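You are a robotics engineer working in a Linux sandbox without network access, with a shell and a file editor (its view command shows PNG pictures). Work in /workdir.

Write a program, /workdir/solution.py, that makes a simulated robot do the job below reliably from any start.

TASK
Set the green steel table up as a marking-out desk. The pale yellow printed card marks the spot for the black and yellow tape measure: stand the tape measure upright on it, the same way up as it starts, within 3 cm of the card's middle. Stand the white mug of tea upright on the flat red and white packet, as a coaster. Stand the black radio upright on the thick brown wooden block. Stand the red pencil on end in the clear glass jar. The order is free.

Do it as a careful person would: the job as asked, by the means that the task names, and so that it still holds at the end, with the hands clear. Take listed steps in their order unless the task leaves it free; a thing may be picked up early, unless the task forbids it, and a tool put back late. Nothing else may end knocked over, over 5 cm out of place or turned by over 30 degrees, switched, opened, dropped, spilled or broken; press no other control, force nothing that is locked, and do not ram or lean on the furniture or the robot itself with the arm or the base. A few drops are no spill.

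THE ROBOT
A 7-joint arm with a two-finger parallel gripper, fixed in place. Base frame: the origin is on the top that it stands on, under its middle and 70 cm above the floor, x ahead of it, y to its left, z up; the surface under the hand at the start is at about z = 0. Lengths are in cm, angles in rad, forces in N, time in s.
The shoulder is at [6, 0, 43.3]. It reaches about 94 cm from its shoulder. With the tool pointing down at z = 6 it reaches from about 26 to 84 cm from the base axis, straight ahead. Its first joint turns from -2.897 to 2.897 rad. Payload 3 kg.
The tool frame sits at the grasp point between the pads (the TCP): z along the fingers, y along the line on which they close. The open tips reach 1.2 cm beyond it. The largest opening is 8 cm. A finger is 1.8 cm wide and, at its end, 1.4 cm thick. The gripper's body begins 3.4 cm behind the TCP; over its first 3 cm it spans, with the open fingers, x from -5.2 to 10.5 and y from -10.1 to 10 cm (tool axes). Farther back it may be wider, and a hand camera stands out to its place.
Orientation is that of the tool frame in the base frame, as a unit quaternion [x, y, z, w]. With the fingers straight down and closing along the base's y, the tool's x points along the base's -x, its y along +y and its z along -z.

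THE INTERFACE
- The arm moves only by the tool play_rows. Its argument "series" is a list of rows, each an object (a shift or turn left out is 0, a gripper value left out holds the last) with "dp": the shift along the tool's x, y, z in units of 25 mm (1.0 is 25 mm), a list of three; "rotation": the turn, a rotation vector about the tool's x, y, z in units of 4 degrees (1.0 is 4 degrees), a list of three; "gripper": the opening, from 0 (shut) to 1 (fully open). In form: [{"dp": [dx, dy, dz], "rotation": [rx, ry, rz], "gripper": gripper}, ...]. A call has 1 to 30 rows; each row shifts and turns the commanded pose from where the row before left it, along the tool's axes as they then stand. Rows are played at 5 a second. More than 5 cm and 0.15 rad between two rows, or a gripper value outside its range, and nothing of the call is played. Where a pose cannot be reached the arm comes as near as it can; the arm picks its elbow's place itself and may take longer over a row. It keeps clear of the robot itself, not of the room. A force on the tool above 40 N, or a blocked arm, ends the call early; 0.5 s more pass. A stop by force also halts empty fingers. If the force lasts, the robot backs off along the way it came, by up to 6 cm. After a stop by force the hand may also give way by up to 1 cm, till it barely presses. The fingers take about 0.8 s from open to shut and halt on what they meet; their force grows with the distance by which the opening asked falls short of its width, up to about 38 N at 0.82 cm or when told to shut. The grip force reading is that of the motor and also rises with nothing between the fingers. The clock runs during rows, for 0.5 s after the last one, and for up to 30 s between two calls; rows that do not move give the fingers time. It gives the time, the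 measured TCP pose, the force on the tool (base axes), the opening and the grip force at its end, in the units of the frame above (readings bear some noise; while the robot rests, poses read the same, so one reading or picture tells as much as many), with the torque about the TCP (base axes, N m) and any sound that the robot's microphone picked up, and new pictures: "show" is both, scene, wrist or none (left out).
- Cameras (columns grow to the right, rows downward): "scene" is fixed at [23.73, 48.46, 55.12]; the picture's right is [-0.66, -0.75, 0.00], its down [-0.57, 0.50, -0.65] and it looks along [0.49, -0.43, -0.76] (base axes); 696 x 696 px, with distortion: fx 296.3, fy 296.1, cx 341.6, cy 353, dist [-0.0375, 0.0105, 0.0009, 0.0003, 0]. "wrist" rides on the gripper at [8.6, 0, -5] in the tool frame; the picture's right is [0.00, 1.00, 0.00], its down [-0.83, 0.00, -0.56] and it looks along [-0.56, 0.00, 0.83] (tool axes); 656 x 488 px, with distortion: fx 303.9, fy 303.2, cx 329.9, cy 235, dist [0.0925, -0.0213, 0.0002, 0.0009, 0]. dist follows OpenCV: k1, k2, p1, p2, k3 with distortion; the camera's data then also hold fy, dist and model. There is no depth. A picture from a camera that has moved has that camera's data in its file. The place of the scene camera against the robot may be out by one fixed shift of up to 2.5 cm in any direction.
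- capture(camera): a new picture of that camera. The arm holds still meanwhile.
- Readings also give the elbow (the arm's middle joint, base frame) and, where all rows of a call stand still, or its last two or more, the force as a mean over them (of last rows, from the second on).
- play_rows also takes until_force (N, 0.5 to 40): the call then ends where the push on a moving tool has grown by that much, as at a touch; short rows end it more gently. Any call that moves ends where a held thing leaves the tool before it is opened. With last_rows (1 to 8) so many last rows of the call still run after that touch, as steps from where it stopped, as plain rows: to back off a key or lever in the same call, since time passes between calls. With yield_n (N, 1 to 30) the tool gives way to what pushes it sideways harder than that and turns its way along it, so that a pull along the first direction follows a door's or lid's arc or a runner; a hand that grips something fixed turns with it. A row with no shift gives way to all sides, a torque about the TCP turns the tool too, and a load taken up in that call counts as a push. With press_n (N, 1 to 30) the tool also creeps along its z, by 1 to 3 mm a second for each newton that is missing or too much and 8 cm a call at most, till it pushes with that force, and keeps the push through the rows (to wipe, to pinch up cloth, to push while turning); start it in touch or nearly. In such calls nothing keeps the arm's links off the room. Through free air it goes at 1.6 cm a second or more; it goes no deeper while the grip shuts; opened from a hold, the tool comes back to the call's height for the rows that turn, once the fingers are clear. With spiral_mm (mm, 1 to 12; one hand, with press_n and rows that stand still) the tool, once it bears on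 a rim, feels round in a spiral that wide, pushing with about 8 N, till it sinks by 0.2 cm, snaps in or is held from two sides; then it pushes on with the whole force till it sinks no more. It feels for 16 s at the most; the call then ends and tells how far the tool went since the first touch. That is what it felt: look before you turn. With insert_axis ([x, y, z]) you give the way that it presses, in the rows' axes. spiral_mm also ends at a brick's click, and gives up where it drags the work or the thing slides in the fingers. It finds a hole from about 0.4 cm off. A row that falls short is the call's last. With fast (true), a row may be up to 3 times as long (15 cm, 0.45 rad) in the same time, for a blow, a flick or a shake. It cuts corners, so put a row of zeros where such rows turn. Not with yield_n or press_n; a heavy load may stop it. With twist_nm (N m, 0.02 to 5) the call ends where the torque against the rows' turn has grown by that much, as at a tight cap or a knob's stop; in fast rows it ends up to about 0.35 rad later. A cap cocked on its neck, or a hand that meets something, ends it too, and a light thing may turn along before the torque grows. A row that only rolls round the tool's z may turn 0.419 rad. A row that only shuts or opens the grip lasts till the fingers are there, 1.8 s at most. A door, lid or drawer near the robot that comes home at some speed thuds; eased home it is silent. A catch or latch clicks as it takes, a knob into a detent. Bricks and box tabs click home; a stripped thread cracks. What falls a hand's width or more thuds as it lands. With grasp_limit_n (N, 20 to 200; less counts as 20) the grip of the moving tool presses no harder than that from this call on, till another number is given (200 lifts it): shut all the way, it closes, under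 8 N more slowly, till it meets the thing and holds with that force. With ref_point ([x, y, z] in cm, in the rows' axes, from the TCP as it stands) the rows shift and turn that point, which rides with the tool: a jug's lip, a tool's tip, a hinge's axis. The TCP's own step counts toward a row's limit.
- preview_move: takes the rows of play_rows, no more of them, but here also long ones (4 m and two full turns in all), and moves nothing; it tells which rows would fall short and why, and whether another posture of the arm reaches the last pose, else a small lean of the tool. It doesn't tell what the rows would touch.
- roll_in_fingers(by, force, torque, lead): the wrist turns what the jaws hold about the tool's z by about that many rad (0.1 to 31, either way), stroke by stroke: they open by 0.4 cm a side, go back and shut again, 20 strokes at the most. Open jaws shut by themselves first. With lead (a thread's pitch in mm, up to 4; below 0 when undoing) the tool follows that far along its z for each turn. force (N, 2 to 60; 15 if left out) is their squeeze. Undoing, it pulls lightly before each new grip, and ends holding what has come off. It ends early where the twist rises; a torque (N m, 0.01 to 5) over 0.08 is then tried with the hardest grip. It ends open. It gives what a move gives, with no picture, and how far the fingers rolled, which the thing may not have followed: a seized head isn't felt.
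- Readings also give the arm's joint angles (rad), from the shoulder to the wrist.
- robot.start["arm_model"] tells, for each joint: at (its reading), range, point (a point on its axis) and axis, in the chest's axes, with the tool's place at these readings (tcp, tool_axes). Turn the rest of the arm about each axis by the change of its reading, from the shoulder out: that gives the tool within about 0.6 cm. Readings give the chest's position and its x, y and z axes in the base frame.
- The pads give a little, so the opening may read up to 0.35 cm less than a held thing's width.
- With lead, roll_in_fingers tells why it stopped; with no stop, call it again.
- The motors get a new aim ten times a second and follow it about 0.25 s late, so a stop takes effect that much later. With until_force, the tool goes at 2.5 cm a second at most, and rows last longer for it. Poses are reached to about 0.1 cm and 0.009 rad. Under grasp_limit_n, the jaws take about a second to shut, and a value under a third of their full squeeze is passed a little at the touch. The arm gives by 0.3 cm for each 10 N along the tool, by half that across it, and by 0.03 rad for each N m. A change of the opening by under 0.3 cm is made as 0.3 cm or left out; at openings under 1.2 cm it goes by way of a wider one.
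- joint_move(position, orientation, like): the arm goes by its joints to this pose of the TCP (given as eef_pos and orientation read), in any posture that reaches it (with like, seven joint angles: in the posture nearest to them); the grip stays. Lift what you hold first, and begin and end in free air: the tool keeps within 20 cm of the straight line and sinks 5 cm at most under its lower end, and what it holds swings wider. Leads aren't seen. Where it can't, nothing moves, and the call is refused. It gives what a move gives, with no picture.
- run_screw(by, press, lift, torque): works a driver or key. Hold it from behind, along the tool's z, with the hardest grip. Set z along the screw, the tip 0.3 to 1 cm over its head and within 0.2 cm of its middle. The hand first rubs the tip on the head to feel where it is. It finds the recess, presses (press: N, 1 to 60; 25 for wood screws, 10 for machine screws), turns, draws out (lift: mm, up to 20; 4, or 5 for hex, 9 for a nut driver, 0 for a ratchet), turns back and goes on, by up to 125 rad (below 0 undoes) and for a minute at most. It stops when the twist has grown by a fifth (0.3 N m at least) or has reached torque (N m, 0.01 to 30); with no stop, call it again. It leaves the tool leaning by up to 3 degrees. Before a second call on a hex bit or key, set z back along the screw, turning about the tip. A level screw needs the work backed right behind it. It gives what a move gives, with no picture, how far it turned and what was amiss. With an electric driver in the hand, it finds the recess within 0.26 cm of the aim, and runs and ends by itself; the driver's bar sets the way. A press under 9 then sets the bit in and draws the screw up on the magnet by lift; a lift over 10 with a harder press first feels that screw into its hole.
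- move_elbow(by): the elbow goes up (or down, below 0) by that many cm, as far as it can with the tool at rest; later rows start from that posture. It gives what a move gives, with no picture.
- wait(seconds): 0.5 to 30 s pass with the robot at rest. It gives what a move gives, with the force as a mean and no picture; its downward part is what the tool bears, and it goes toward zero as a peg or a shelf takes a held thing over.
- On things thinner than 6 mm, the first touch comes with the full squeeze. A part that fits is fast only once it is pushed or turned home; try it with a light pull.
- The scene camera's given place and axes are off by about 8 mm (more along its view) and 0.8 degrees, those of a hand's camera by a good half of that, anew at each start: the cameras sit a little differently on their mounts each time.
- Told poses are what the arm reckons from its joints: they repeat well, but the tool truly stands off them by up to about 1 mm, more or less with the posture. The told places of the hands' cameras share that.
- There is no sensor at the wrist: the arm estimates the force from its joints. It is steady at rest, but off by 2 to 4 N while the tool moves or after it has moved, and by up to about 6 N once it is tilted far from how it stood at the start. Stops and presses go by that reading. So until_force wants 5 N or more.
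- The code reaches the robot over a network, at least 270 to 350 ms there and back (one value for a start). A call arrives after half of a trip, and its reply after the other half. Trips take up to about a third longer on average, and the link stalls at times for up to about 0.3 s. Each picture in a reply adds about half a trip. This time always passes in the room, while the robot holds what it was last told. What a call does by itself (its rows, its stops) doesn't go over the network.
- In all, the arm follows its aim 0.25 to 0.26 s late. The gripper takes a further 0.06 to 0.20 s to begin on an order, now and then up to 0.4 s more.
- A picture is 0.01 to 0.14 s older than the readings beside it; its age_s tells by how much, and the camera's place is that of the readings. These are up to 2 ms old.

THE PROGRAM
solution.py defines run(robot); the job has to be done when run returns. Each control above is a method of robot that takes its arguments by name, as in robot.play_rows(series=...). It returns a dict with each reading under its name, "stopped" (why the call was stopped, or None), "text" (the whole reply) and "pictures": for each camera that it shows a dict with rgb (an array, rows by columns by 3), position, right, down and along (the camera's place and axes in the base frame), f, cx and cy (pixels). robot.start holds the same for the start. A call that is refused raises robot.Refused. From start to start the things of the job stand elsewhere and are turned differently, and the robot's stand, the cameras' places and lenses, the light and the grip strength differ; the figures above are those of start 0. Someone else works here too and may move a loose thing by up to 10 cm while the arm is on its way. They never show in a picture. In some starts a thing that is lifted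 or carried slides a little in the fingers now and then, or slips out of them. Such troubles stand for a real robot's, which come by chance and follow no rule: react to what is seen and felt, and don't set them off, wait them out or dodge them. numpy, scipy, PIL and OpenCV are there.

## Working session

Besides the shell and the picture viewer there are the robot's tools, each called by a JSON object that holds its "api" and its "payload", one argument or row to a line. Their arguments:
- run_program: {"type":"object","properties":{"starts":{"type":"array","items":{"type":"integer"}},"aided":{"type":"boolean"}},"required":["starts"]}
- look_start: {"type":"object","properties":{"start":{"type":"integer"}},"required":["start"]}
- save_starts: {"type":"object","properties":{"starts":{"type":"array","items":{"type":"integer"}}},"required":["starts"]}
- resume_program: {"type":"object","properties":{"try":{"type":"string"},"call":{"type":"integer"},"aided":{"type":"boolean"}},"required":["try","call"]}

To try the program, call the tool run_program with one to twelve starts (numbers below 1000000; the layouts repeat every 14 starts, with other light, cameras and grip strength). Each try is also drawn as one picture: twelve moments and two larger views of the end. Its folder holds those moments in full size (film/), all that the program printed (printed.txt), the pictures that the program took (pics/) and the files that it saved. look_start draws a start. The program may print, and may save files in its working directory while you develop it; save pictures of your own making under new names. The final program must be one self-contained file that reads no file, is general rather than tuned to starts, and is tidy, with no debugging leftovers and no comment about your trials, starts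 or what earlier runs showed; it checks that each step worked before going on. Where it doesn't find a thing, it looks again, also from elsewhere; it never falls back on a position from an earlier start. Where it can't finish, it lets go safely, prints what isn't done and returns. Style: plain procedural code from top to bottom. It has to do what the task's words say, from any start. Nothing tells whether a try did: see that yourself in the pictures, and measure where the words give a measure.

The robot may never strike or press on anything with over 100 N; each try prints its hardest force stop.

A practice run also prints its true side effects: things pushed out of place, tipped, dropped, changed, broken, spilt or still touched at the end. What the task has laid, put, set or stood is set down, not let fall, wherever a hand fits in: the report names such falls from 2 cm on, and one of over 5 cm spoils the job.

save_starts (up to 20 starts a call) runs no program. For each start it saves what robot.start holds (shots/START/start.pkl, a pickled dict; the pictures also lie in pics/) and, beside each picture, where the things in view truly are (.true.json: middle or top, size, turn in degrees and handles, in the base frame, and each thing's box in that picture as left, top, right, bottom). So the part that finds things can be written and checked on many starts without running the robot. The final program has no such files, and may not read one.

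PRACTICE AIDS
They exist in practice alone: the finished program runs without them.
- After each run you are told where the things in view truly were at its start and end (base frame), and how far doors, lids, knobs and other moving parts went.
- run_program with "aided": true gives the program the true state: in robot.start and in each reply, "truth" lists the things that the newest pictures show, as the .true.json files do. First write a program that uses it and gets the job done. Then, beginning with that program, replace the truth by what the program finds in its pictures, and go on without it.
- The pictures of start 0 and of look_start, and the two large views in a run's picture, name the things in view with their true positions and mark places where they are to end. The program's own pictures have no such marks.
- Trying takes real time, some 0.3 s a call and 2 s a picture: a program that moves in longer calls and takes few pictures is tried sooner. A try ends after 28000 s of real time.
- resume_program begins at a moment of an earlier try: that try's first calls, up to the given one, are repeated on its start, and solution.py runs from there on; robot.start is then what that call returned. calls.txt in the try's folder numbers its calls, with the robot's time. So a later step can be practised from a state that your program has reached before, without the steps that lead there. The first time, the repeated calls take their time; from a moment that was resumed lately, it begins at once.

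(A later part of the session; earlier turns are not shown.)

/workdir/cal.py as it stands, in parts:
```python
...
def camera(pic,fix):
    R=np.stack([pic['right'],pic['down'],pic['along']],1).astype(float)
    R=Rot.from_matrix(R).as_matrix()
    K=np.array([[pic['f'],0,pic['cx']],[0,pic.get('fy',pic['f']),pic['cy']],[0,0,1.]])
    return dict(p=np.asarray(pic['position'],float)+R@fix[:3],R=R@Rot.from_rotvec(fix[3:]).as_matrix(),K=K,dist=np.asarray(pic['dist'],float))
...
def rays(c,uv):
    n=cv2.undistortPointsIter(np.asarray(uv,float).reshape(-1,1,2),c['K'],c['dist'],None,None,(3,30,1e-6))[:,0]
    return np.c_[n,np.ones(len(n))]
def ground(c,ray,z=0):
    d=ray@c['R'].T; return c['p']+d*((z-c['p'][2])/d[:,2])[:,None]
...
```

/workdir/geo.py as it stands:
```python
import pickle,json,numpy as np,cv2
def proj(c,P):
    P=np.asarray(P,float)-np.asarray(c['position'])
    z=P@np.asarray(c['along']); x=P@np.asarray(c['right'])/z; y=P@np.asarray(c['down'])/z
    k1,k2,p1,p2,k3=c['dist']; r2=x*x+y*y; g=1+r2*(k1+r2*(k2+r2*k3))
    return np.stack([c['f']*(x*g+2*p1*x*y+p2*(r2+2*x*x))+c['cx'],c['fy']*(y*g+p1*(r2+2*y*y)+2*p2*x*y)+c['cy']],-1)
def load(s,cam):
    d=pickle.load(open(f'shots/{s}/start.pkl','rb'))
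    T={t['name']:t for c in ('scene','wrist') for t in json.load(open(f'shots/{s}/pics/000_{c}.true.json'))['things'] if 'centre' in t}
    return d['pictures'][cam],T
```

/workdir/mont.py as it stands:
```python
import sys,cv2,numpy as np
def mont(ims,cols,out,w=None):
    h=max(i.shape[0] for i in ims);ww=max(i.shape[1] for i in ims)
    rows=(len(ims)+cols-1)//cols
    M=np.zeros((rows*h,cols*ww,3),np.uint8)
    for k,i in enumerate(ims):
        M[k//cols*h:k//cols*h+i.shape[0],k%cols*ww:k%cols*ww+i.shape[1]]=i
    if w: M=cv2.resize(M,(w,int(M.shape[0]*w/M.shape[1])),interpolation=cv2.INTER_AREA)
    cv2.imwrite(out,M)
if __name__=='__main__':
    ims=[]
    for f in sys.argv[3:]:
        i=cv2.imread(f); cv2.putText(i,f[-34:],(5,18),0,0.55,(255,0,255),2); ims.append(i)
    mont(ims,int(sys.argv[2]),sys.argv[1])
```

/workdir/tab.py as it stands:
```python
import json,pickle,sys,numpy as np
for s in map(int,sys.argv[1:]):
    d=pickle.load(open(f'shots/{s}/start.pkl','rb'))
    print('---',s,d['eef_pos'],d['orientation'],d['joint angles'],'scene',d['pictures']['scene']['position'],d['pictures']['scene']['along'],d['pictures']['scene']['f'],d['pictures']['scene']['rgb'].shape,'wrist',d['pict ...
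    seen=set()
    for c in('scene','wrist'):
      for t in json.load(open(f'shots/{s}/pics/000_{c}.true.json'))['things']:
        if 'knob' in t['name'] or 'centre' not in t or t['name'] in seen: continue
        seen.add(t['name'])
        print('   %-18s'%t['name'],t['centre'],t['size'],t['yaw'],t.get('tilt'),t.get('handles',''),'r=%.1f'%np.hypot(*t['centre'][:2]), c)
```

View /workdir/v/a.png

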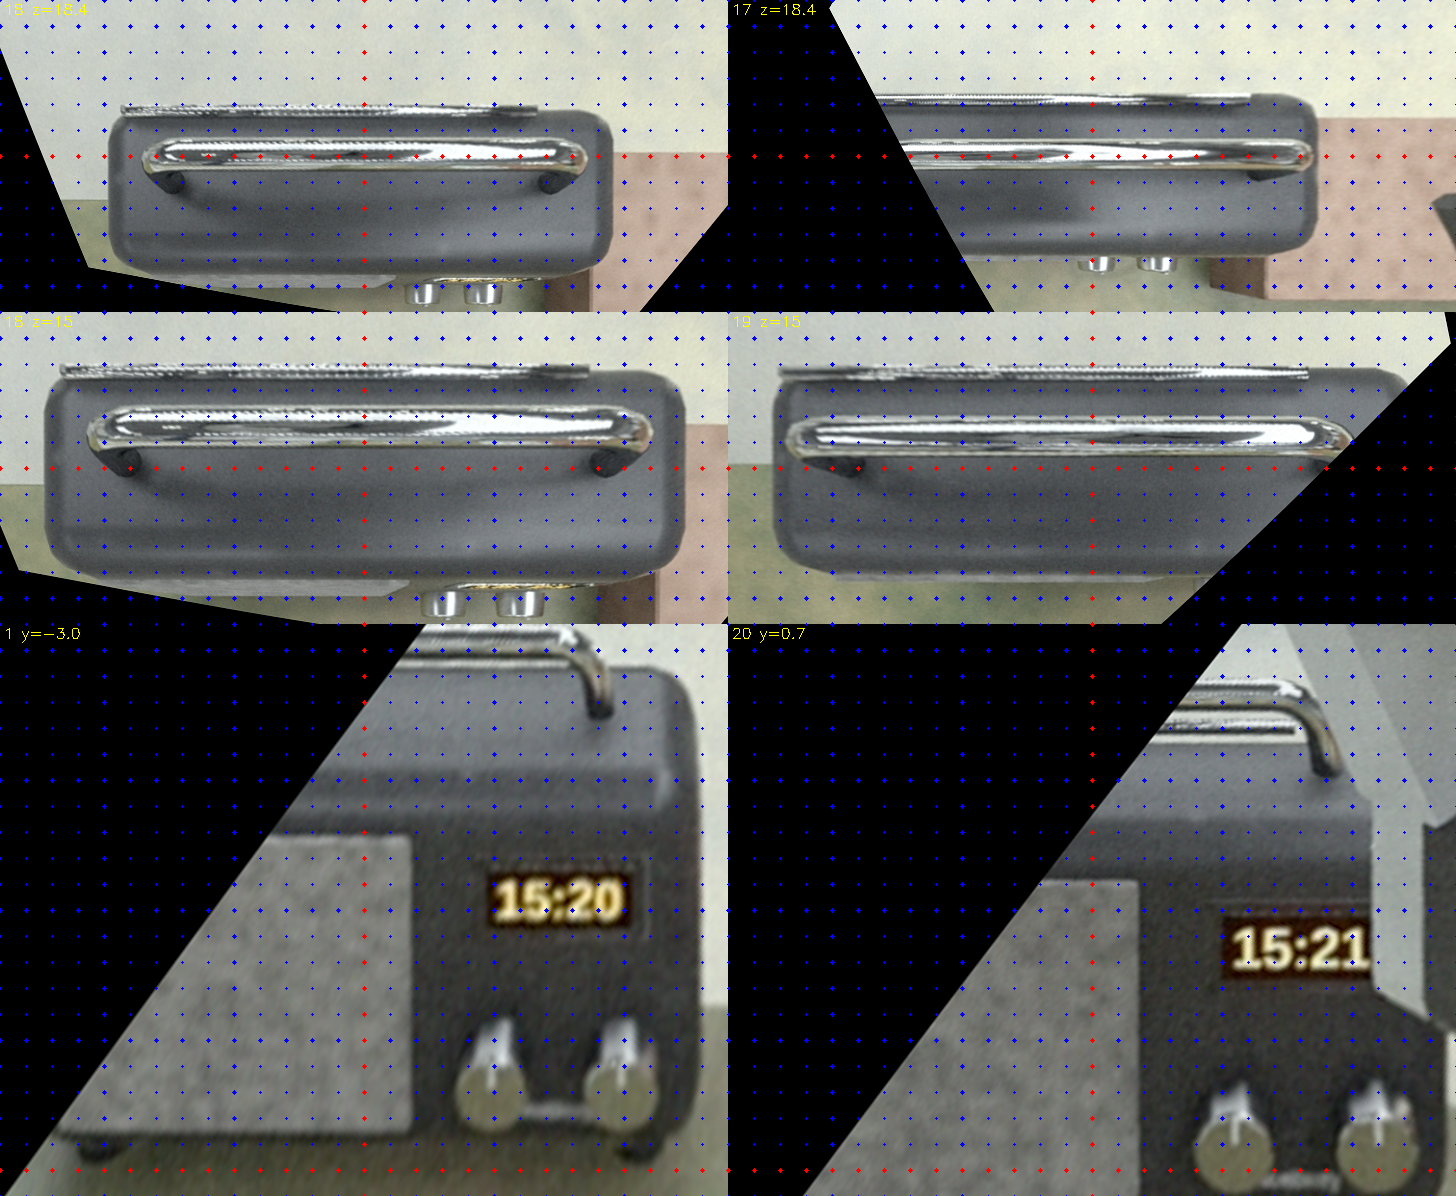

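View /workdir/v/b.png

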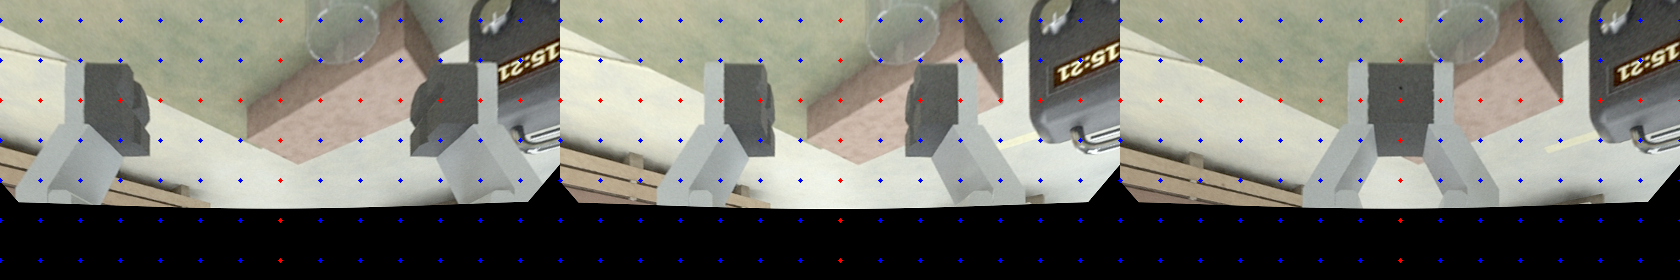

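```bash
cd /workdir; python3 - <<'E'
from cal import *
from geo import load
for s,px in[(6,[(433,263),(556,283),(573,386),(418,357),(556,367)]),(0,[(588,367),(497,492)]),(2,[(573,321),(502,424),(682,510)]),(5,[(212,416),(236,553),(62,465)]),(7,[(238,452),(172,360)]),(10,[(147,274),(208,395),(8,350)])]:
    c=camera(load(s,'scene')[0],np.zeros(6)); print(s,ground(c,rays(c,px),10)[:,:2].round(1).tolist())
E
```

```text
6 [[13.6, -15.8], [-21.7, -15.9], [-20.5, 18.9], [14.6, 19.4], [-17.4, 14.4]]
0 [[17.9, -11.4], [18.1, 23.4]]
2 [[15.1, -13.8], [16.5, 23.2], [-14.5, 17.3]]
5 [[15.3, 23.1], [17.0, -11.2], [-14.8, 18.2]]
7 [[13.2, -12.4], [12.3, 23.7]]
10 [[15.4, 19.7], [15.3, -15.3], [-15.1, 16.5]]
```

```bash
cd /workdir; mkdir -p src; cat > src/10_geometry.py <<'E'
# ---------------------------------------------------------------------------
# Poses are 4 x 4 matrices; lengths are in cm and angles in rad.
# ---------------------------------------------------------------------------

def shift(x=0.0, y=0.0, z=0.0):
    pose = np.eye(4)
    pose[:3, 3] = x, y, z
    return pose


def turn(x=0.0, y=0.0, z=0.0):
    pose = np.eye(4)
    pose[:3, :3] = Rotation.from_rotvec([x, y, z]).as_matrix()
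    return pose


def apply(pose, points):
    return np.asarray(points, float) @ np.swapaxes(pose[..., :3, :3], -1, -2) + pose[..., None, :3, 3]


def wrap(angle):
    return (angle + np.pi) % (2 * np.pi) - np.pi


def rotation_between(a, b):
    """The rotation vector from pose a to pose b, in a's axes."""
    return Rotation.from_matrix(np.swapaxes(a[..., :3, :3], -1, -2) @ b[..., :3, :3]).as_rotvec()


def heading(pose, axis=0):
    return np.arctan2(pose[..., 1, axis], pose[..., 0, axis])


def lattice(xs, ys, zs):
    return np.stack(np.meshgrid(xs, ys, zs, indexing="ij"), -1).reshape(-1, 3).astype(float)


def ring(radius, z, count=24):
    angle = np.arange(count) * 2 * np.pi / count
    return np.stack([radius * np.cos(angle), radius * np.sin(angle), np.full(count, float(z))], 1)


DOWN = turn(y=np.pi)
E
cat > src/30_arm.py <<'E'
# ---------------------------------------------------------------------------
# The arm's kinematics and its room to move
# ---------------------------------------------------------------------------

ARM = {}

# Each thing's bulk in its own frame: (round, middle, half size).
SOLIDS = {
    "card": [],
    "packet": [(False, (0, 0, 1.25), (5.5, 5.5, 1.25))],
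    "block": [(False, (0, 0, 3), (14, 7, 3))],
    "jar": [(True, (0, 0, 4.5), (3.5, 3.5, 4.5))],
    "pencil": [(False, (0, 0, 0.4), (5.5, 0.65, 0.4))],
    "tape": [(False, (0, 0, 2.2), (3.6, 1.7, 2.2)), (False, (0, 0, 5.5), (2.4, 1.7, 1.2))],
    "mug": [(True, (0, 0, 4.75), (4.0, 4.0, 4.75)), (False, (5.8, 0, 5.3), (1.8, 0.8, 3.2))],
    "radio": [(False, (0, 0, 7.9), (13, 4.4, 7.9)), (False, (0, 0, 17.4), (9.6, 0.7, 1.7)),
              (False, (0, 0, 5.6), (12, 6, 1.5))],
}
STAND = [(False, (-2.5, 3.5, 5), (19, 19.5, 5.3)), (True, (6, 0, 25), (9, 9, 25)),
         (True, (-16, 16.5, 50), (5, 5, 50))]

PALM = np.vstack([
    lattice((-2.2, 0, 2.2), np.linspace(-10.1, 10.1, 9), (-3.4,)),
    lattice((-3.2, 3.2), np.linspace(-10.1, 10.1, 7), (-6.5, -10)),
    lattice((-5.2,), (-3, 0, 3), (-3.4, -6.5, -10)),
    lattice((5.5, 8, 10.5), (-2.6, 0, 2.6), (-3.4,)),
    lattice((7, 11), (-2.6, 2.6), (-6.5,)),
])


def finger_points(gap):
    half = np.vstack([lattice((-0.9, 0.9), (gap / 2, gap / 2 + 1.4), (1.2, -0.6)),
                      lattice((-1, 1), (gap / 2 + 0.6, gap / 2 + 2.6), (-2.4,))])
    return np.vstack([half, half * (1, -1, 1)])


def solid_points(name):
    """Points over the outside of a thing, in its own frame."""
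    points = []
    for is_round, middle, half in SOLIDS[name]:
        steps = [np.linspace(-h, h, int(np.ceil(h / 1.6)) + 1) for h in half]
        if is_round:
            part = np.vstack([ring(half[0], z, 12) for z in steps[2]])
        else:
            part = lattice(*steps)
            part = part[(np.abs(part) > np.array(half) - 1e-6).any(1)]
        points.append(part + middle)
    return np.vstack(points)


def solid_distance(points, solids, pose):
    local = (points - pose[:3, 3]) @ pose[:3, :3]
    nearest = np.full(points.shape[:-1], 50.0)
    for is_round, middle, half in solids:
        out = np.abs(local - middle)
        if is_round:
            out = np.stack([np.hypot(out[..., 0], out[..., 1]) - half[0], out[..., 2] - half[2]], -1)
        else:
            out = out - half
        nearest = np.minimum(nearest, np.linalg.norm(np.maximum(out, 0), axis=-1) + np.minimum(out.max(-1), 0))
    return nearest


def room_distance(points, things, skip=()):
    """How far points are from the stand, the clutter on the table and the things."""
    nearest = np.minimum(solid_distance(points, STAND, np.eye(4)), clutter_distance(points))
    for name, pose in things.items():
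        if name not in skip and SOLIDS[name]:
            nearest = np.minimum(nearest, solid_distance(points, SOLIDS[name], pose))
    return nearest


def load_arm(start):
    model = start["arm_model"]
    chest = np.eye(4)
    chest[:3, :3] = np.array(start["chest axes"], float).T
    chest[:3, 3] = start["chest position"]
    tool = np.eye(4)
    tool[:3, :3] = Rotation.from_matrix(np.array(model["tool_axes"], float).T).as_matrix()
    tool[:3, 3] = model["tcp"]
    axes = np.array(model["axis"], float) @ chest[:3, :3].T
    axes /= np.linalg.norm(axes, axis=1, keepdims=True)
    ARM.update(at=np.array(model["at"], float), range=np.array(model["range"], float), axes=axes,
               points=apply(chest, model["point"]), tool=chest @ tool,
               cross=np.array([np.cross(np.eye(3), axis) for axis in axes]))
    ARM["shoulder"] = ARM["points"][1]
    upper, fore = ARM["points"][3] - ARM["shoulder"], ARM["points"][4] - ARM["points"][3]
    ARM["span"] = np.linalg.norm(upper) + np.linalg.norm(fore)


def forward(joints):
    """Tool poses, joint points and joint axes for rows of joint angles."""
    count = len(joints)
    link = np.tile(np.eye(4), (count, 1, 1))
    points, axes = np.empty((count, 7, 3)), np.empty((count, 7, 3))
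    for i in range(7):
        axes[:, i] = link[:, :3, :3] @ ARM["axes"][i]
        points[:, i] = link[:, :3, :3] @ ARM["points"][i] + link[:, :3, 3]
        angle, cross = (joints[:, i] - ARM["at"][i])[:, None, None], ARM["cross"][i]
        step = np.tile(np.eye(4), (count, 1, 1))
        step[:, :3, :3] += np.sin(angle) * cross + (1 - np.cos(angle)) * (cross @ cross)
        step[:, :3, 3] = ARM["points"][i] - step[:, :3, :3] @ ARM["points"][i]
        link = link @ step
    return link @ ARM["tool"], points, axes


def azimuth(poses):
    return np.arctan2(poses[..., 1, 3] - ARM["shoulder"][1], poses[..., 0, 3] - ARM["shoulder"][0])


def radius(poses):
    return np.linalg.norm(poses[..., :2, 3] - ARM["shoulder"][:2], axis=-1)


def inverse(poses, joints=None, rounds=40):
    """Joint angles, with the elbow up, for tool poses; and whether they reach them."""
    low, high = ARM["range"][:, 0] + 0.04, ARM["range"][:, 1] - 0.04
    low[3] = 0.5
    if joints is None:
        middle = ARM["range"][6].mean()
        joints = np.tile([0, 0.5, 0, 1.8, 0, 0.9, 0], (len(poses), 1))
        joints[:, 0] = azimuth(poses)
        joints[:, 6] = middle + wrap(azimuth(poses) - heading(poses, 1) + np.pi / 2 - middle)
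    for step in range(rounds + 1):
        joints = np.clip(joints, low, high)
        tool, points, axes = forward(joints)
        spin = np.einsum("nij,nj->ni", tool[:, :3, :3], rotation_between(tool, poses))
        error = np.hstack([poses[:, :3, 3] - tool[:, :3, 3], 25 * spin])
        if step == rounds:
            return joints, np.linalg.norm(error, axis=1) < 0.12
        jacobian = np.concatenate([np.cross(axes, tool[:, None, :3, 3] - points), 25 * axes], 2)
        pull = np.zeros_like(joints)
        if step < rounds - 5:
            pull[:, 2], pull[:, 4] = -0.3 * joints[:, 2], -0.03 * joints[:, 4]
        error -= np.einsum("nij,ni->nj", jacobian, pull)
        normal = np.swapaxes(jacobian, 1, 2) @ jacobian + 0.6 * np.eye(6)
        change = pull + (jacobian @ np.linalg.solve(normal, error[..., None]))[..., 0]
        joints = joints + change / np.maximum(1, np.abs(change).max(1, keepdims=True) / 0.35)


def arm_balls(joints):
    """Middles and radii of balls that cover the wrist and the forearm."""
    tool, points, axes = forward(joints)
    tcp, along, elbow, wrist = tool[:, :3, 3], tool[:, :3, 2], points[:, 3], points[:, 4]
    middles = [tcp - 13 * along, tcp - 19 * along, tcp - 25 * along, (tcp - 21 * along + wrist) / 2, wrist,
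               wrist + 8 * axes[:, 5], wrist + 7 * axes[:, 5] - 9 * axes[:, 4],
               wrist + 4 * axes[:, 5] - 18 * axes[:, 4], wrist - 27 * axes[:, 4], elbow]
    return np.stack(middles, 1), np.array([5.2, 5.5, 5.5, 6, 6, 6, 5.5, 6.5, 7, 9])


def strain(joints):
    """A cost that grows toward the joints' limits and toward a stretched arm."""
    margin = np.minimum(joints - ARM["range"][:, 0], ARM["range"][:, 1] - joints)
    return (12 * (np.maximum(0.45 - margin, 0) ** 2).sum(1) + 6 * np.maximum(1.1 - joints[:, 3], 0) ** 2
            + 0.1 * joints[:, 4] ** 2)


def clearance(poses, joints, things, name, gap, grasps=None, target=None):
    """The least room round the hand and the arm, and round the held thing if grasps are given."""
    others = {key: pose for key, pose in things.items() if key != name or grasps is None}
    palm = apply(poses, PALM)
    room = np.minimum(room_distance(palm, others, skip=("pencil",) if name == "pencil" else ()), palm[..., 2]).min(1)
    fingers = apply(poses, finger_points(gap))
    room = np.minimum(room, room_distance(fingers, things, skip=(name,)).min(1) + 0.4)
    middles, radii = arm_balls(joints)
    balls = np.minimum(room_distance(middles[:, :-2], others), middles[:, :-2, 2]) - radii[:-2]
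    room = np.minimum(room, balls.min(1) - 0.5)
    if grasps is not None:
        held = apply(poses @ np.linalg.inv(grasps), solid_points(name))
        room = np.minimum(room, room_distance(held, things, skip=(name, target)).min(1))
    return room
E
cat > src/40_plan.py <<'E'
# ---------------------------------------------------------------------------
# Choosing grasps, places and the ways between them
# ---------------------------------------------------------------------------

TARGET = {"radio": "block", "mug": "packet", "tape": "card", "pencil": "jar"}
TOP = {"block": 6.0, "packet": 2.5, "card": 0.1, "jar": 0.4}
OPENING = {"radio": 4.6, "mug": 3.0, "tape": 6.2, "pencil": 3.6}
HOVER = 9.0
STATION_HEIGHT = 38.0
LEAST_ROOM = 0.5


def grasp_choices(name):
    """Tool poses in the thing's frame, each with a cost."""
    choices = []
    if name == "tape":
        for flip, pitch in product((0, np.pi), np.radians(np.arange(-60, 61, 10))):
            choices.append((shift(z=3.2) @ turn(z=flip) @ DOWN @ turn(y=pitch) @ shift(z=-1.3), abs(pitch)))
    elif name == "radio":
        for flip, pitch, roll in product((0, np.pi), np.radians(np.arange(-30, 11, 10)),
                                         np.radians(np.arange(-30, 31, 10))):
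            grasp = shift(z=18.4) @ turn(z=flip) @ turn(x=roll) @ DOWN @ turn(y=-pitch) @ shift(z=0.3)
            choices.append((grasp, 2 * abs(pitch) + 5 * abs(roll)))
    elif name == "mug":
        for spot, flip, pitch in product(np.radians(np.arange(45, 316, 15)), (0, np.pi),
                                         np.radians(np.arange(-40, 41, 10))):
            grasp = turn(z=spot) @ shift(3.75, 0, 9.5) @ turn(z=np.pi / 2 + flip) @ DOWN
            depth = 1.9 - 1.5 * abs(pitch)
            choices.append((grasp @ shift(-0.3 * pitch, 0, depth) @ turn(y=pitch), 3 * abs(pitch)))
    elif name == "pencil":
        for end, flip, lean in product((0, np.pi), (0, np.pi), np.radians(np.arange(0, 36, 5))):
            height = 1.2 * np.cos(lean) + 0.9 * np.sin(lean) + 0.1
            grasp = turn(z=end) @ shift(4.4 + 1.0 * np.sin(lean), 0, height) @ turn(y=lean) @ turn(z=flip) @ DOWN
            choices.append((grasp, end / 2 + 3 * abs(lean - 0.3)))
    return np.array([grasp for grasp, _ in choices]), np.array([cost for _, cost in choices])


def goal_choices(name, target_pose, grasp):
    """Poses in which the thing may end on its target."""
    base = target_pose @ shift(z=TOP[TARGET[name]])
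    if name == "radio":
        return np.array([base, base @ turn(z=np.pi)])
    upright = np.eye(4)
    if name == "pencil":
        upright = shift(z=5.5) @ turn(y=-np.sign(grasp[0, 3]) * np.pi / 2) @ shift(z=-0.4)
    return np.array([base @ turn(z=yaw) @ upright for yaw in np.arange(24) * np.pi / 12])


def raised(poses, by):
    poses = poses.copy()
    poses[..., 2, 3] += by
    return poses


def backed_off(poses, by):
    """The poses drawn back, half upward and half along the fingers."""
    way = np.array([0, 0, 1.0]) - poses[..., :3, 2]
    poses = poses.copy()
    poses[..., :3, 3] += by * way / np.linalg.norm(way, axis=-1, keepdims=True)
    return poses


def station(poses):
    """The poses lifted clear of everything and drawn in to an easy reach."""
    scale = np.clip(radius(poses), 42, 66) / radius(poses)
    poses = poses.copy()
    poses[..., :2, 3] = ARM["shoulder"][:2] + (poses[..., :2, 3] - ARM["shoulder"][:2]) * scale[..., None]
    poses[..., 2, 3] = STATION_HEIGHT
    return poses


def line(a, b, shares):
    spin = rotation_between(a, b)
    poses = np.tile(a, (len(shares), 1, 1))
    poses[:, :3, :3] = a[:3, :3] @ Rotation.from_rotvec(np.outer(shares, spin)).as_matrix()
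    poses[:, :3, 3] += np.outer(shares, b[:3, 3] - a[:3, 3])
    return poses


def swing(a, b, yaw, shares):
    """Poses from a to b round the robot, turning about the vertical by about yaw."""
    yaw += wrap(heading(b, 1) - heading(a, 1) - yaw)
    poses = line(a, turn(z=-yaw) @ b, shares)
    poses[:, :3, :3] = Rotation.from_rotvec(np.outer(shares, (0, 0, yaw))).as_matrix() @ poses[:, :3, :3]
    angle = azimuth(a) + shares * (azimuth(b) - azimuth(a))
    reach = radius(a) + shares * (radius(b) - radius(a))
    poses[:, :2, 3] = ARM["shoulder"][:2] + reach[:, None] * np.stack([np.cos(angle), np.sin(angle)], 1)
    return poses


def rate(poses, things, name, grasps=None, target=None):
    """Joint angles for the poses and their costs, infinite where out of reach or too tight."""
    joints, reached = inverse(poses)
    cost = np.full(len(poses), np.inf)
    if reached.any():
        room = clearance(poses[reached], joints[reached], things, name, OPENING[name],
                         None if grasps is None else grasps[reached], target)
        cost[reached] = np.where(room > LEAST_ROOM, strain(joints[reached]) + 0.8 * np.maximum(2.2 - room, 0) ** 2, np.inf)
    return joints, cost


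def follow(paths, joints, things, name, grasps=None, target=None):
    """The least room along each path (minus infinity where the arm cannot follow it), and the last joint angles."""
    room = np.full(len(paths), np.inf)
    for step in range(paths.shape[1]):
        before = joints
        joints, reached = inverse(paths[:, step], joints, 14)
        reached &= np.abs(joints - before).max(1) < 1.0
        here = clearance(paths[:, step], joints, things, name, OPENING[name], grasps, target)
        room = np.minimum(room, np.where(reached, here, -np.inf))
    return room, joints


def way_out(pose):
    """Corners of the empty hand's way from a grasp up to its station."""
    hover = backed_off(pose, HOVER)
    above = backed_off(hover, max(0.0, 26 - hover[2, 3]))
    return [pose, hover, above, station(above)]


def sample(corners, count=3):
    return np.vstack([line(a, b, np.arange(1, count + 1) / count) for a, b in zip(corners, corners[1:])])


def carry_ends(name, start, grasp, goal, lift):
    """The tool poses between which the thing is swung, with its underside at the given height."""
    place = goal @ grasp
    under = apply(start @ np.linalg.inv(grasp), solid_points(name))[:, 2].min()
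    over = raised(place, lift - TOP[TARGET[name]])
    return raised(start, over[2, 3] - start[2, 3] if name == "pencil" else max(0.0, lift - under)), over


def plan_carry(name, things, starts, start_joints, grasps, costs, most=40):
    """Ways to carry the thing to its target from each tool pose in starts, the best first."""
    target = TARGET[name]
    goals = [goal_choices(name, things[target], grasp) for grasp in grasps]
    index = np.concatenate([np.full(len(each), i) for i, each in enumerate(goals)])
    goals = np.vstack(goals)
    places = goals @ grasps[index]
    joints, cost = rate(places, things, name, grasps[index], target)
    twist = joints[:, 6] - start_joints[index, 6]
    cost += costs[index] + 0.3 * np.abs(twist)
    best = [i for i in np.argsort(cost)[:most] if np.isfinite(cost[i])]
    if not best:
        return []
    yaws = azimuth(places) - azimuth(starts)[index] - twist
    after = [{**things, name: goals[i]} for i in best]
    plans = []
    lowest = 11.5 if name == "pencil" else max(TOP[target], 2.5) + 2.5
    for extra in (0, 4, 8, 12, 17, 23):
        ends = [carry_ends(name, starts[index[i]], grasps[index[i]], goals[i], lowest + extra) for i in best]
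        joints, held = start_joints[index[best]], grasps[index[best]]
        up = np.array([sample([starts[index[i]], a]) for i, (a, _) in zip(best, ends)])
        across = np.array([swing(a, b, yaws[i], np.arange(1, 15) / 14) for i, (a, b) in zip(best, ends)])
        down = np.array([sample([b, places[i]], 4) for i, (_, b) in zip(best, ends)])
        out = np.array([sample(way_out(places[i]), 2) for i in best])
        room_up, joints = follow(up, joints, things, name, held, target)
        room_across, joints = follow(across, joints, things, name, held)
        room_down, joints = follow(down, joints, things, name, held, target)
        room_out, _ = follow(out, joints, {key: pose for key, pose in things.items() if key != name}, name)
        clear = np.min([room_up, room_across - 1.2, room_down, room_out], axis=0) > LEAST_ROOM
        plans += [dict(name=name, cost=cost[i] + 0.08 * extra, grasp=grasps[index[i]], goal=goals[i], yaw=yaws[i],
                       lift=lowest + extra, source=index[i]) for i, ok in zip(best, clear) if ok]
        best = [i for i, ok in zip(best, clear) if not ok]
        if not best or plans and min(plan["cost"] for plan in plans) < cost[best].min() + 0.08 * (extra + 4):
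            break
    return sorted(plans, key=lambda plan: plan["cost"])


def plan_picks(name, things, grasps, costs, most=16):
    """The best grasps that the hand can come down to: their indices, costs, and joint angles at both ends."""
    picks = things[name] @ grasps
    joints, cost = rate(picks, things, name)
    cost += costs
    best = np.array([i for i in np.argsort(cost)[:3 * most] if np.isfinite(cost[i])], int)
    if not len(best):
        return best, cost[best], joints[best], joints[best]
    room, high = follow(np.array([sample(way_out(picks[i])) for i in best]), joints[best], things, name)
    keep = np.flatnonzero(room > LEAST_ROOM)[:most]
    return best[keep], cost[best[keep]], joints[best[keep]], high[keep]


def plan_job(name, things):
    """Ways to pick the thing up and set it on its target, the best first."""
    grasps, costs = grasp_choices(name)
    best, costs, joints, high = plan_picks(name, things, grasps, costs)
    if not len(best):
        return []
    plans = plan_carry(name, things, things[name] @ grasps[best], joints, grasps[best], costs)
    return [dict(plan, posture=high[plan["source"]], joints=joints[plan["source"]]) for plan in plans]
E
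cat > devlib.py <<'E'
import pickle,json,glob,time,numpy as np,cv2
from itertools import product,permutations
from scipy.spatial.transform import Rotation
from scipy.optimize import least_squares
NAMES={'tape measure':'tape','job card':'card','mug':'mug','disc packet':'packet','radio':'radio','timber offcut':'block','carpenter pencil':'pencil','brush jar':'jar'}
def truth_things(tr):
    out={}
    for t in tr:
        if 'centre' in t and t['name'] in NAMES:
            n=NAMES[t['name']]; P=np.eye(4); P[:3,:3]=Rotation.from_euler('z',t['yaw'],degrees=True).as_matrix(); P[:2,3]=t['centre'][:2]; P[2,3]=t['foot_top_z'][0]
            if n=='mug': P[:3,3]-=1.75*P[:3,0]
            out[n]=P
    return out
def layout(s):
    out={}
    for d in glob.glob('shots/*'):
        if int(d.split('/')[1])%14==s%14:
            for f in glob.glob(d+'/pics/*.true.json'): out.update(truth_things(json.load(open(f))['things']))
    return out
E
cat > tplan.py <<'E'
import sys
from devlib import *
for f in('10_geometry','30_arm','40_plan'): exec(open(f'src/{f}.py').read())
def clutter_distance(p): return np.full(p.shape[:-1],50.)
JAR={1:(42,-11),2:(67,43),3:(60,40),6:(66,40),11:(38,-24)}
for s in map(int,sys.argv[1:]):
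    load_arm(pickle.load(open(f'shots/{s}/start.pkl','rb'))); T=layout(s)
    if 'jar' not in T: T['jar']=shift(*JAR[s])
    for n in TARGET:
        t=time.time(); P=plan_job(n,T)
        if P:
            p=P[0]; pk=T[n]@p['grasp']; pl=p['goal']@p['grasp']
            print(s,n,len(P),'cost %.2f lift %.0f tilt %.0f -> %.0f yaw %.0f'%(p['cost'],p['lift'],np.degrees(np.arccos(-pk[2,2])),np.degrees(np.arccos(-pl[2,2])),np.degrees(p['yaw'])),p['joints'].round(1),p['grasp'][:3,3].round(1),'%.1fs'%(time.time()-t))
        else: print(s,n,'NONE','%.1fs'%(time.time()-t))
E
python3 tplan.py $(seq 0 13)
```

```text
0 radio 5 cost 1.44 lift 8 tilt 10 -> 10 yaw 1 [ 0.6  0.8  0.   1.6  0.   0.6 -1.8] [-0.   0.1 18.1] 0.4s
0 mug 40 cost 0.42 lift 5 tilt 0 -> 0 yaw 12 [-0.1  0.5 -0.   2.5 -0.   0.1 -2.6] [ 2.7 -2.7  7.6] 0.8s
0 tape NONE 0.0s
0 pencil 34 cost 2.06 lift 12 tilt 15 -> 75 yaw 10 [ 0.9  0.8 -0.3  2.4  0.2 -0.2 -2.1] [4.7 0.  1.5] 0.6s
1 radio 31 cost 1.66 lift 8 tilt 0 -> 0 yaw -34 [ 0.3 -0.   0.   3.   0.   0.2 -1.7] [-0.   0.  18.1] 0.6s
1 mug 40 cost 0.63 lift 5 tilt 0 -> 0 yaw 8 [-0.8  1.3  0.   0.9  0.   0.9 -1.7] [-1.   3.6  7.6] 0.8s
1 tape 40 cost 0.83 lift 5 tilt 0 -> 0 yaw 32 [-1.2  1.1  0.   1.4  0.   0.6 -1.2] [-0.   0.   4.5] 0.6s
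1 pencil 31 cost 2.55 lift 12 tilt 15 -> 75 yaw 187 [-0.7  0.7 -0.1  2.5 -0.3  0.2 -0.3] [4.7 0.  1.5] 0.6s
2 radio 15 cost 1.35 lift 8 tilt 0 -> 0 yaw -27 [ 1.   0.   0.   2.9  0.   0.2 -1.2] [ 0.   0.  18.1] 0.6s
2 mug 40 cost 1.10 lift 5 tilt 0 -> 0 yaw 19 [ 0.1  1.4 -0.   0.8 -0.   1.  -1.4] [ 2.7 -2.7  7.6] 0.9s
2 tape NONE 0.0s
2 pencil 25 cost 3.78 lift 12 tilt 15 -> 75 yaw -37 [ 0.3  1.   0.1  1.8  0.4  0.3 -1.5] [-4.7  0.   1.5] 0.6s
3 radio NONE 3.0s
3 mug 40 cost 0.42 lift 5 tilt 0 -> 0 yaw 14 [ 0.1  1.2  0.   1.1  0.   0.9 -1.6] [-1.9 -3.2  7.6] 0.9s
3 tape 35 cost 1.77 lift 5 tilt 20 -> 20 yaw 19 [-0.2  1.3  0.1  1.   0.4  0.7 -1.3] [-0.4  0.   4.4] 0.6s
3 pencil 38 cost 2.64 lift 12 tilt 15 -> 75 yaw 124 [ 0.5  0.9 -0.1  2.  -0.4  0.4 -0.7] [4.7 0.  1.5] 0.7s
4 radio 32 cost 0.78 lift 8 tilt 0 -> 0 yaw -81 [ 0.3  0.1 -0.   2.8 -0.   0.3  0.2] [-0.   0.  18.1] 0.7s
4 mug NONE 0.1s
4 tape 40 cost 0.90 lift 5 tilt 0 -> 0 yaw -1 [-0.9  1.3  0.   1.  -0.   0.9 -0.9] [-0.   0.   4.5] 0.7s
4 pencil 29 cost 2.44 lift 12 tilt 10 -> 80 yaw 58 [-0.1  0.8 -0.2  2.6  0.2 -0.2  1.4] [4.6 0.  1.4] 0.6s
5 radio 5 cost 2.34 lift 8 tilt 20 -> 20 yaw 4 [1.4 0.9 0.  1.5 0.1 0.4 1.4] [ 0.   0.1 18.1] 0.4s
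5 mug 21 cost 2.14 lift 5 tilt 10 -> 10 yaw 22 [ 0.   0.5  0.3  2.9  0.  -0.1 -2.3] [2.7 2.6 7.9] 0.8s
5 tape 40 cost 0.86 lift 5 tilt 0 -> 0 yaw 32 [ 0.4  0.7  0.   2.4  0.   0.  -2.8] [ 0.  -0.   4.5] 0.6s
5 pencil 36 cost 2.30 lift 12 tilt 15 -> 75 yaw 65 [ 1.6  0.8 -0.3  2.3 -0.4  0.1 -1.1] [4.7 0.  1.5] 0.6s
6 radio 32 cost 0.24 lift 8 tilt 0 -> 0 yaw 22 [ 0.9  0.2 -0.   2.7 -0.   0.3 -1.5] [-0.   0.  18.1] 0.7s
6 mug 9 cost 4.52 lift 5 tilt 30 -> 30 yaw 10 [ 0.1  1.5  0.1  0.7  0.4  0.5 -0.8] [ 2.8 -2.5  8.4] 0.4s
6 tape 40 cost 0.84 lift 5 tilt 0 -> 0 yaw 13 [-0.1  1.1  0.   1.4  0.   0.7 -0.9] [-0.   0.   4.5] 0.6s
6 pencil 20 cost 3.69 lift 12 tilt 0 -> 90 yaw 7 [0.5 0.9 0.  1.9 0.  0.3 0.7] [4.4 0.  1.3] 0.6s
7 radio 5 cost 1.71 lift 8 tilt 10 -> 10 yaw 8 [0.5 0.6 0.  2.  0.  0.4 1.4] [-0.  -0.1 18.1] 0.5s
7 mug 40 cost 0.40 lift 5 tilt 0 -> 0 yaw 20 [-1.   0.6 -0.   2.3 -0.   0.2 -0.4] [-1.9  3.2  7.6] 0.8s
7 tape 36 cost 2.45 lift 13 tilt 50 -> 50 yaw 77 [-1.1  0.7 -0.   2.3 -0.3  0.9 -0.1] [1. 0. 4.] 1.3s
7 pencil NONE 0.0s
8 radio 32 cost 1.13 lift 8 tilt 0 -> 0 yaw -27 [ 0.2  0.  -0.   2.9 -0.   0.2  0.9] [ 0.   0.  18.1] 0.6s
8 mug 40 cost 0.70 lift 5 tilt 0 -> 0 yaw 8 [-1.   0.9  0.   1.8  0.   0.5  1.4] [-2.7  2.7  7.6] 0.7s
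8 tape NONE 0.0s
8 pencil 30 cost 2.30 lift 12 tilt 15 -> 75 yaw 105 [-0.4  1.1 -0.   1.4 -0.3  0.7 -1. ] [4.7 0.  1.5] 0.6s
9 radio 32 cost 1.17 lift 8 tilt 0 -> 0 yaw 5 [ 0.   0.  -0.   2.9  0.   0.2  1.4] [ 0.   0.  18.1] 0.6s
9 mug 40 cost 3.02 lift 5 tilt 20 -> 20 yaw 8 [-0.8  1.4  0.   0.8  0.3  0.7 -0.9] [-2.6 -2.7  8.1] 0.6s
9 tape 40 cost 0.82 lift 5 tilt 0 -> 0 yaw 0 [-1.   1.1 -0.   1.3 -0.   0.7 -1. ] [-0.   0.   4.5] 0.5s
9 pencil 30 cost 1.95 lift 12 tilt 15 -> 75 yaw -11 [-1.2  0.9  0.3  2.1  0.1 -0.  -1. ] [4.7 0.  1.5] 0.5s
10 radio 16 cost 0.61 lift 8 tilt 0 -> 0 yaw 15 [ 0.   0.1 -0.   2.8 -0.   0.2 -2.9] [-0.   0.  18.1] 0.6s
10 mug 40 cost 0.91 lift 5 tilt 0 -> 0 yaw 15 [-0.6  1.3 -0.   0.8 -0.   1.  -1.5] [ 1.  -3.6  7.6] 0.7s
10 tape 40 cost 0.98 lift 5 tilt 0 -> 0 yaw -21 [-0.6  0.7 -0.   2.2 -0.   0.2 -0.6] [-0.   0.   4.5] 0.5s
10 pencil NONE 0.0s
11 radio 26 cost 2.69 lift 8 tilt 10 -> 10 yaw 81 [ 0.1 -0.  -0.   2.9  0.2  0.4  0.3] [ 0.1 -0.  18.1] 0.5s
11 mug 40 cost 0.87 lift 5 tilt 0 -> 0 yaw 16 [-0.7  1.3  0.   0.8  0.   1.  -1.5] [2.7 2.7 7.6] 0.7s
11 tape 35 cost 0.84 lift 5 tilt 0 -> 0 yaw -0 [-0.9  0.8  0.   2.1  0.   0.3 -0.9] [-0.   0.   4.5] 0.5s
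11 pencil 30 cost 3.57 lift 12 tilt 5 -> 85 yaw -150 [-0.5  0.8  0.   2.1  0.1  0.3 -2.7] [4.5 0.  1.4] 0.4s
12 radio NONE 1.5s
12 mug 40 cost 0.42 lift 5 tilt 0 -> 0 yaw 4 [-1.1  1.1  0.   1.2  0.   0.8 -0.4] [-0.  -3.8  7.6] 0.7s
12 tape 40 cost 0.83 lift 5 tilt 0 -> 0 yaw 19 [-1.3  0.9  0.   1.7  0.   0.5 -1.3] [-0.   0.   4.5] 0.5s
12 pencil 39 cost 2.76 lift 12 tilt 5 -> 85 yaw 18 [-0.5  0.8  0.   2.6 -0.  -0.3 -0.4] [4.5 0.  1.4] 0.5s
13 radio 14 cost 2.23 lift 8 tilt 10 -> 10 yaw -1 [-0.2 -0.   0.   2.9 -0.1  0.4 -0.1] [-0.1  0.  18.1] 0.5s
13 mug 38 cost 3.84 lift 5 tilt 30 -> 30 yaw 26 [-0.8  1.4 -0.1  0.9 -0.3  0.4  0.7] [2.8 2.5 8.4] 0.5s
13 tape 40 cost 0.84 lift 5 tilt 0 -> 0 yaw -2 [-1.1  1.2 -0.   1.2 -0.   0.8 -1.1] [-0.   0.   4.5] 0.5s
13 pencil 20 cost 2.63 lift 12 tilt 15 -> 75 yaw 112 [-0.3  1.4 -0.   0.9 -0.2  1.  -0.8] [4.7 0.  1.5] 0.5s
```

```bash
cd /workdir; cat > t1.py <<'E'
import sys
from devlib import *
for f in('10_geometry','30_arm','40_plan'): exec(open(f'src/{f}.py').read())
def clutter_distance(p): return np.full(p.shape[:-1],50.)
np.set_printoptions(linewidth=200,precision=2,suppress=True)
_f=follow
def follow(*a,**k):
    r=_f(*a,**k); print('  follow',r[0][:10]); return r
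for s in(3,12):
    load_arm(pickle.load(open(f'shots/{s}/start.pkl','rb'))); T=layout(s)
    g,c=grasp_choices('radio'); b,cost,j,h=plan_picks('radio',T,g,c); print(cost,j[:3],g[b[:3],:3,2])
    plan_carry('radio',T,T['radio']@g[b],j,g[b],cost)
E
python3 t1.py | cut -c1-150 | head -70
```

```text
  follow [4.44 -inf 4.39 5.24 5.15 2.91 4.3  -inf 3.84 4.21]
[2.45 2.95 3.01 3.35 3.44 3.47 3.83 4.1  4.23 4.31 5.12 5.13 5.73] [[ 0.95 -0.06  0.    2.96 -0.2   0.4  -0.28]
 [ 0.95 -0.03 -0.    2.91  0.15  0.51 -0.64]
 [ 0.9  -0.03 -0.    2.91  0.62  0.53 -1.11]] [[ 0.17 -0.   -0.98]
 [ 0.17 -0.17 -0.97]
 [-0.   -0.34 -0.94]]
  follow [-1.41 -1.41 -1.41 -1.41 -1.41 -1.41 -1.41 -1.41 -1.41 -1.41]
  follow [2.5  0.01 2.5  2.5  0.01 2.5  0.01 2.5  0.01 0.01]
  follow [17.17 17.17 16.12 16.55 16.55 15.65 16.12 16.   16.55 15.65]
  follow [21.65 21.65 20.56 21.01 21.01  -inf 20.56 20.41 21.01 20.  ]
  follow [-1.41 -1.41 -1.41 -1.41 -1.41 -1.41 -1.41 -1.41 -1.41 -1.41]
  follow [3.51 2.2  3.51 3.51 2.2  3.51 2.2  3.51 2.2  2.2 ]
  follow [17.17 17.17 16.12 16.55 16.55 15.65 16.12 16.   16.55 15.65]
  follow [21.65 21.65 20.56 21.01 21.01  -inf 20.56 20.41 21.01 20.  ]
  follow [-0.7 -0.7 -0.7 -0.7 -0.7 -0.7 -0.7 -0.7 -0.7 -0.7]
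  follow [6.78 6.2  6.78 6.78 6.2  6.78 6.2  6.78 6.2  6.2 ]
  follow [17.17 17.17 16.12 16.55 16.55 15.65 16.12 16.   16.55 15.65]
  follow [21.65 21.65 20.56 21.01 21.01  -inf 20.56 20.41 21.01 20.  ]
  follow [0.03 0.03 0.03 0.03 0.03 0.03 0.03 0.03 0.03 0.03]
  follow [9.42 8.98 9.42 9.42 8.98 9.42 8.97 9.42 8.98 8.97]
  follow [17.17 17.17 16.12 16.55 16.55 15.65 16.12 16.   16.55 15.65]
  follow [21.65 21.65 20.56 21.01 21.01  -inf 20.56 20.41 21.01 20.  ]
  follow [0.03 0.03 0.03 0.03 0.03 0.03 0.03 0.03 0.03 0.03]
  follow [9.42 8.98 9.42 9.42 8.98 -inf 8.97 9.42 8.98 8.97]
  follow [17.17 17.17 16.12 16.55 16.55 15.65 16.12 16.   16.55 15.65]
  follow [21.65 21.65 20.56 21.01 21.01  -inf 20.56 20.41 21.01 20.  ]
  follow [0.2 0.2 0.2 0.2 0.2 0.2 0.2 0.2 0.2 0.2]
  follow [9.42 8.98 9.42 9.42 8.98 -inf 8.97 9.42 8.98 8.97]
  follow [17.17 17.17 16.12 16.55 16.55  -inf 16.12 16.   16.55 15.65]
  follow [21.65 21.65 20.56 21.01 21.01  -inf 20.56 20.41 21.01 20.  ]
  follow [2.1  2.1  4.13 4.21 3.74 3.67]
[4.4  4.41 4.52 4.93 5.34 5.84] [[ 0.54 -0.07  0.01  2.97 -0.77  0.68  1.22]
 [ 0.54 -0.07  0.01  2.97 -0.77  0.68 -1.92]
 [ 0.45 -0.09  0.01  2.97 -0.42  0.61  0.84]] [[-0.    0.5  -0.87]
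 [ 0.    0.5  -0.87]
 [ 0.17  0.34 -0.93]]
  follow [-0.65 -0.65 -0.65 -0.65 -0.65 -0.65 -0.65 -0.65 -0.65 -0.65]
  follow [2.05 2.05 2.05 2.05 1.49 2.05 1.48 1.47 2.05 1.48]
  follow [15.65 15.65 16.   15.54 15.65 16.   16.   15.65 15.54 16.  ]
  follow [20.   20.   20.41 19.87 20.   20.41 20.41 20.   19.87 20.41]
  follow [-0.65 -0.65 -0.65 -0.65 -0.65 -0.65 -0.65 -0.65 -0.65 -0.65]
  follow [3.01 3.01 3.01 3.01 2.66 3.01 2.65 -inf 3.01 2.65]
  follow [15.65 15.65 16.   15.54 15.65 16.   16.   15.65 15.54 16.  ]
  follow [20.   20.   20.41 19.87 20.   20.41 20.41 20.   19.87 20.41]
  follow [-0.65 -0.65 -0.65 -0.65 -0.65 -0.65 -0.65 -0.65 -0.65 -0.65]
  follow [4.81 4.81 4.81 4.81 5.4  4.81 5.12 3.82 4.81 5.38]
  follow [15.65 15.65 16.   15.54 15.65 16.   16.   15.65 15.54 16.  ]
  follow [20.   20.   20.41 19.87 20.   20.41 20.41 20.   19.87 20.41]
  follow [-0.65 -0.65 -0.65 -0.65 -0.65 -0.65 -0.65 -0.65 -0.65 -0.65]
  follow [4.81 4.81 4.81 4.81 5.4  4.81 5.12 5.11 4.81 5.38]
  follow [15.65 15.65 16.   15.54 15.65 16.   16.   15.65 15.54 16.  ]
  follow [20.   20.   20.41 19.87 20.   20.41 20.41 20.   19.87 20.41]
  follow [-0.65 -0.65 -0.65 -0.65 -0.65 -0.65 -0.65 -0.65 -0.65 -0.65]
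  follow [4.81 4.81 4.81 4.81 5.4  4.81 5.12 5.11 4.81 5.38]
  follow [15.65 15.65 16.   15.54 15.65 16.   16.   15.65 15.54 16.  ]
  follow [20.   20.   20.41 19.87 20.   20.41 20.41 20.   19.87 20.41]
  follow [0.2 0.2 0.2 0.2 0.2 0.2 0.2 0.2 0.2 0.2]
  follow [4.81 4.81 4.81 4.81 5.4  4.81 5.12 5.11 4.81 5.38]
  follow [15.65 15.65 16.   15.54 15.65 16.   16.   15.65 15.54 16.  ]
  follow [20.   20.   20.41 19.87 20.   20.41 20.41 20.   19.87 20.41]
```

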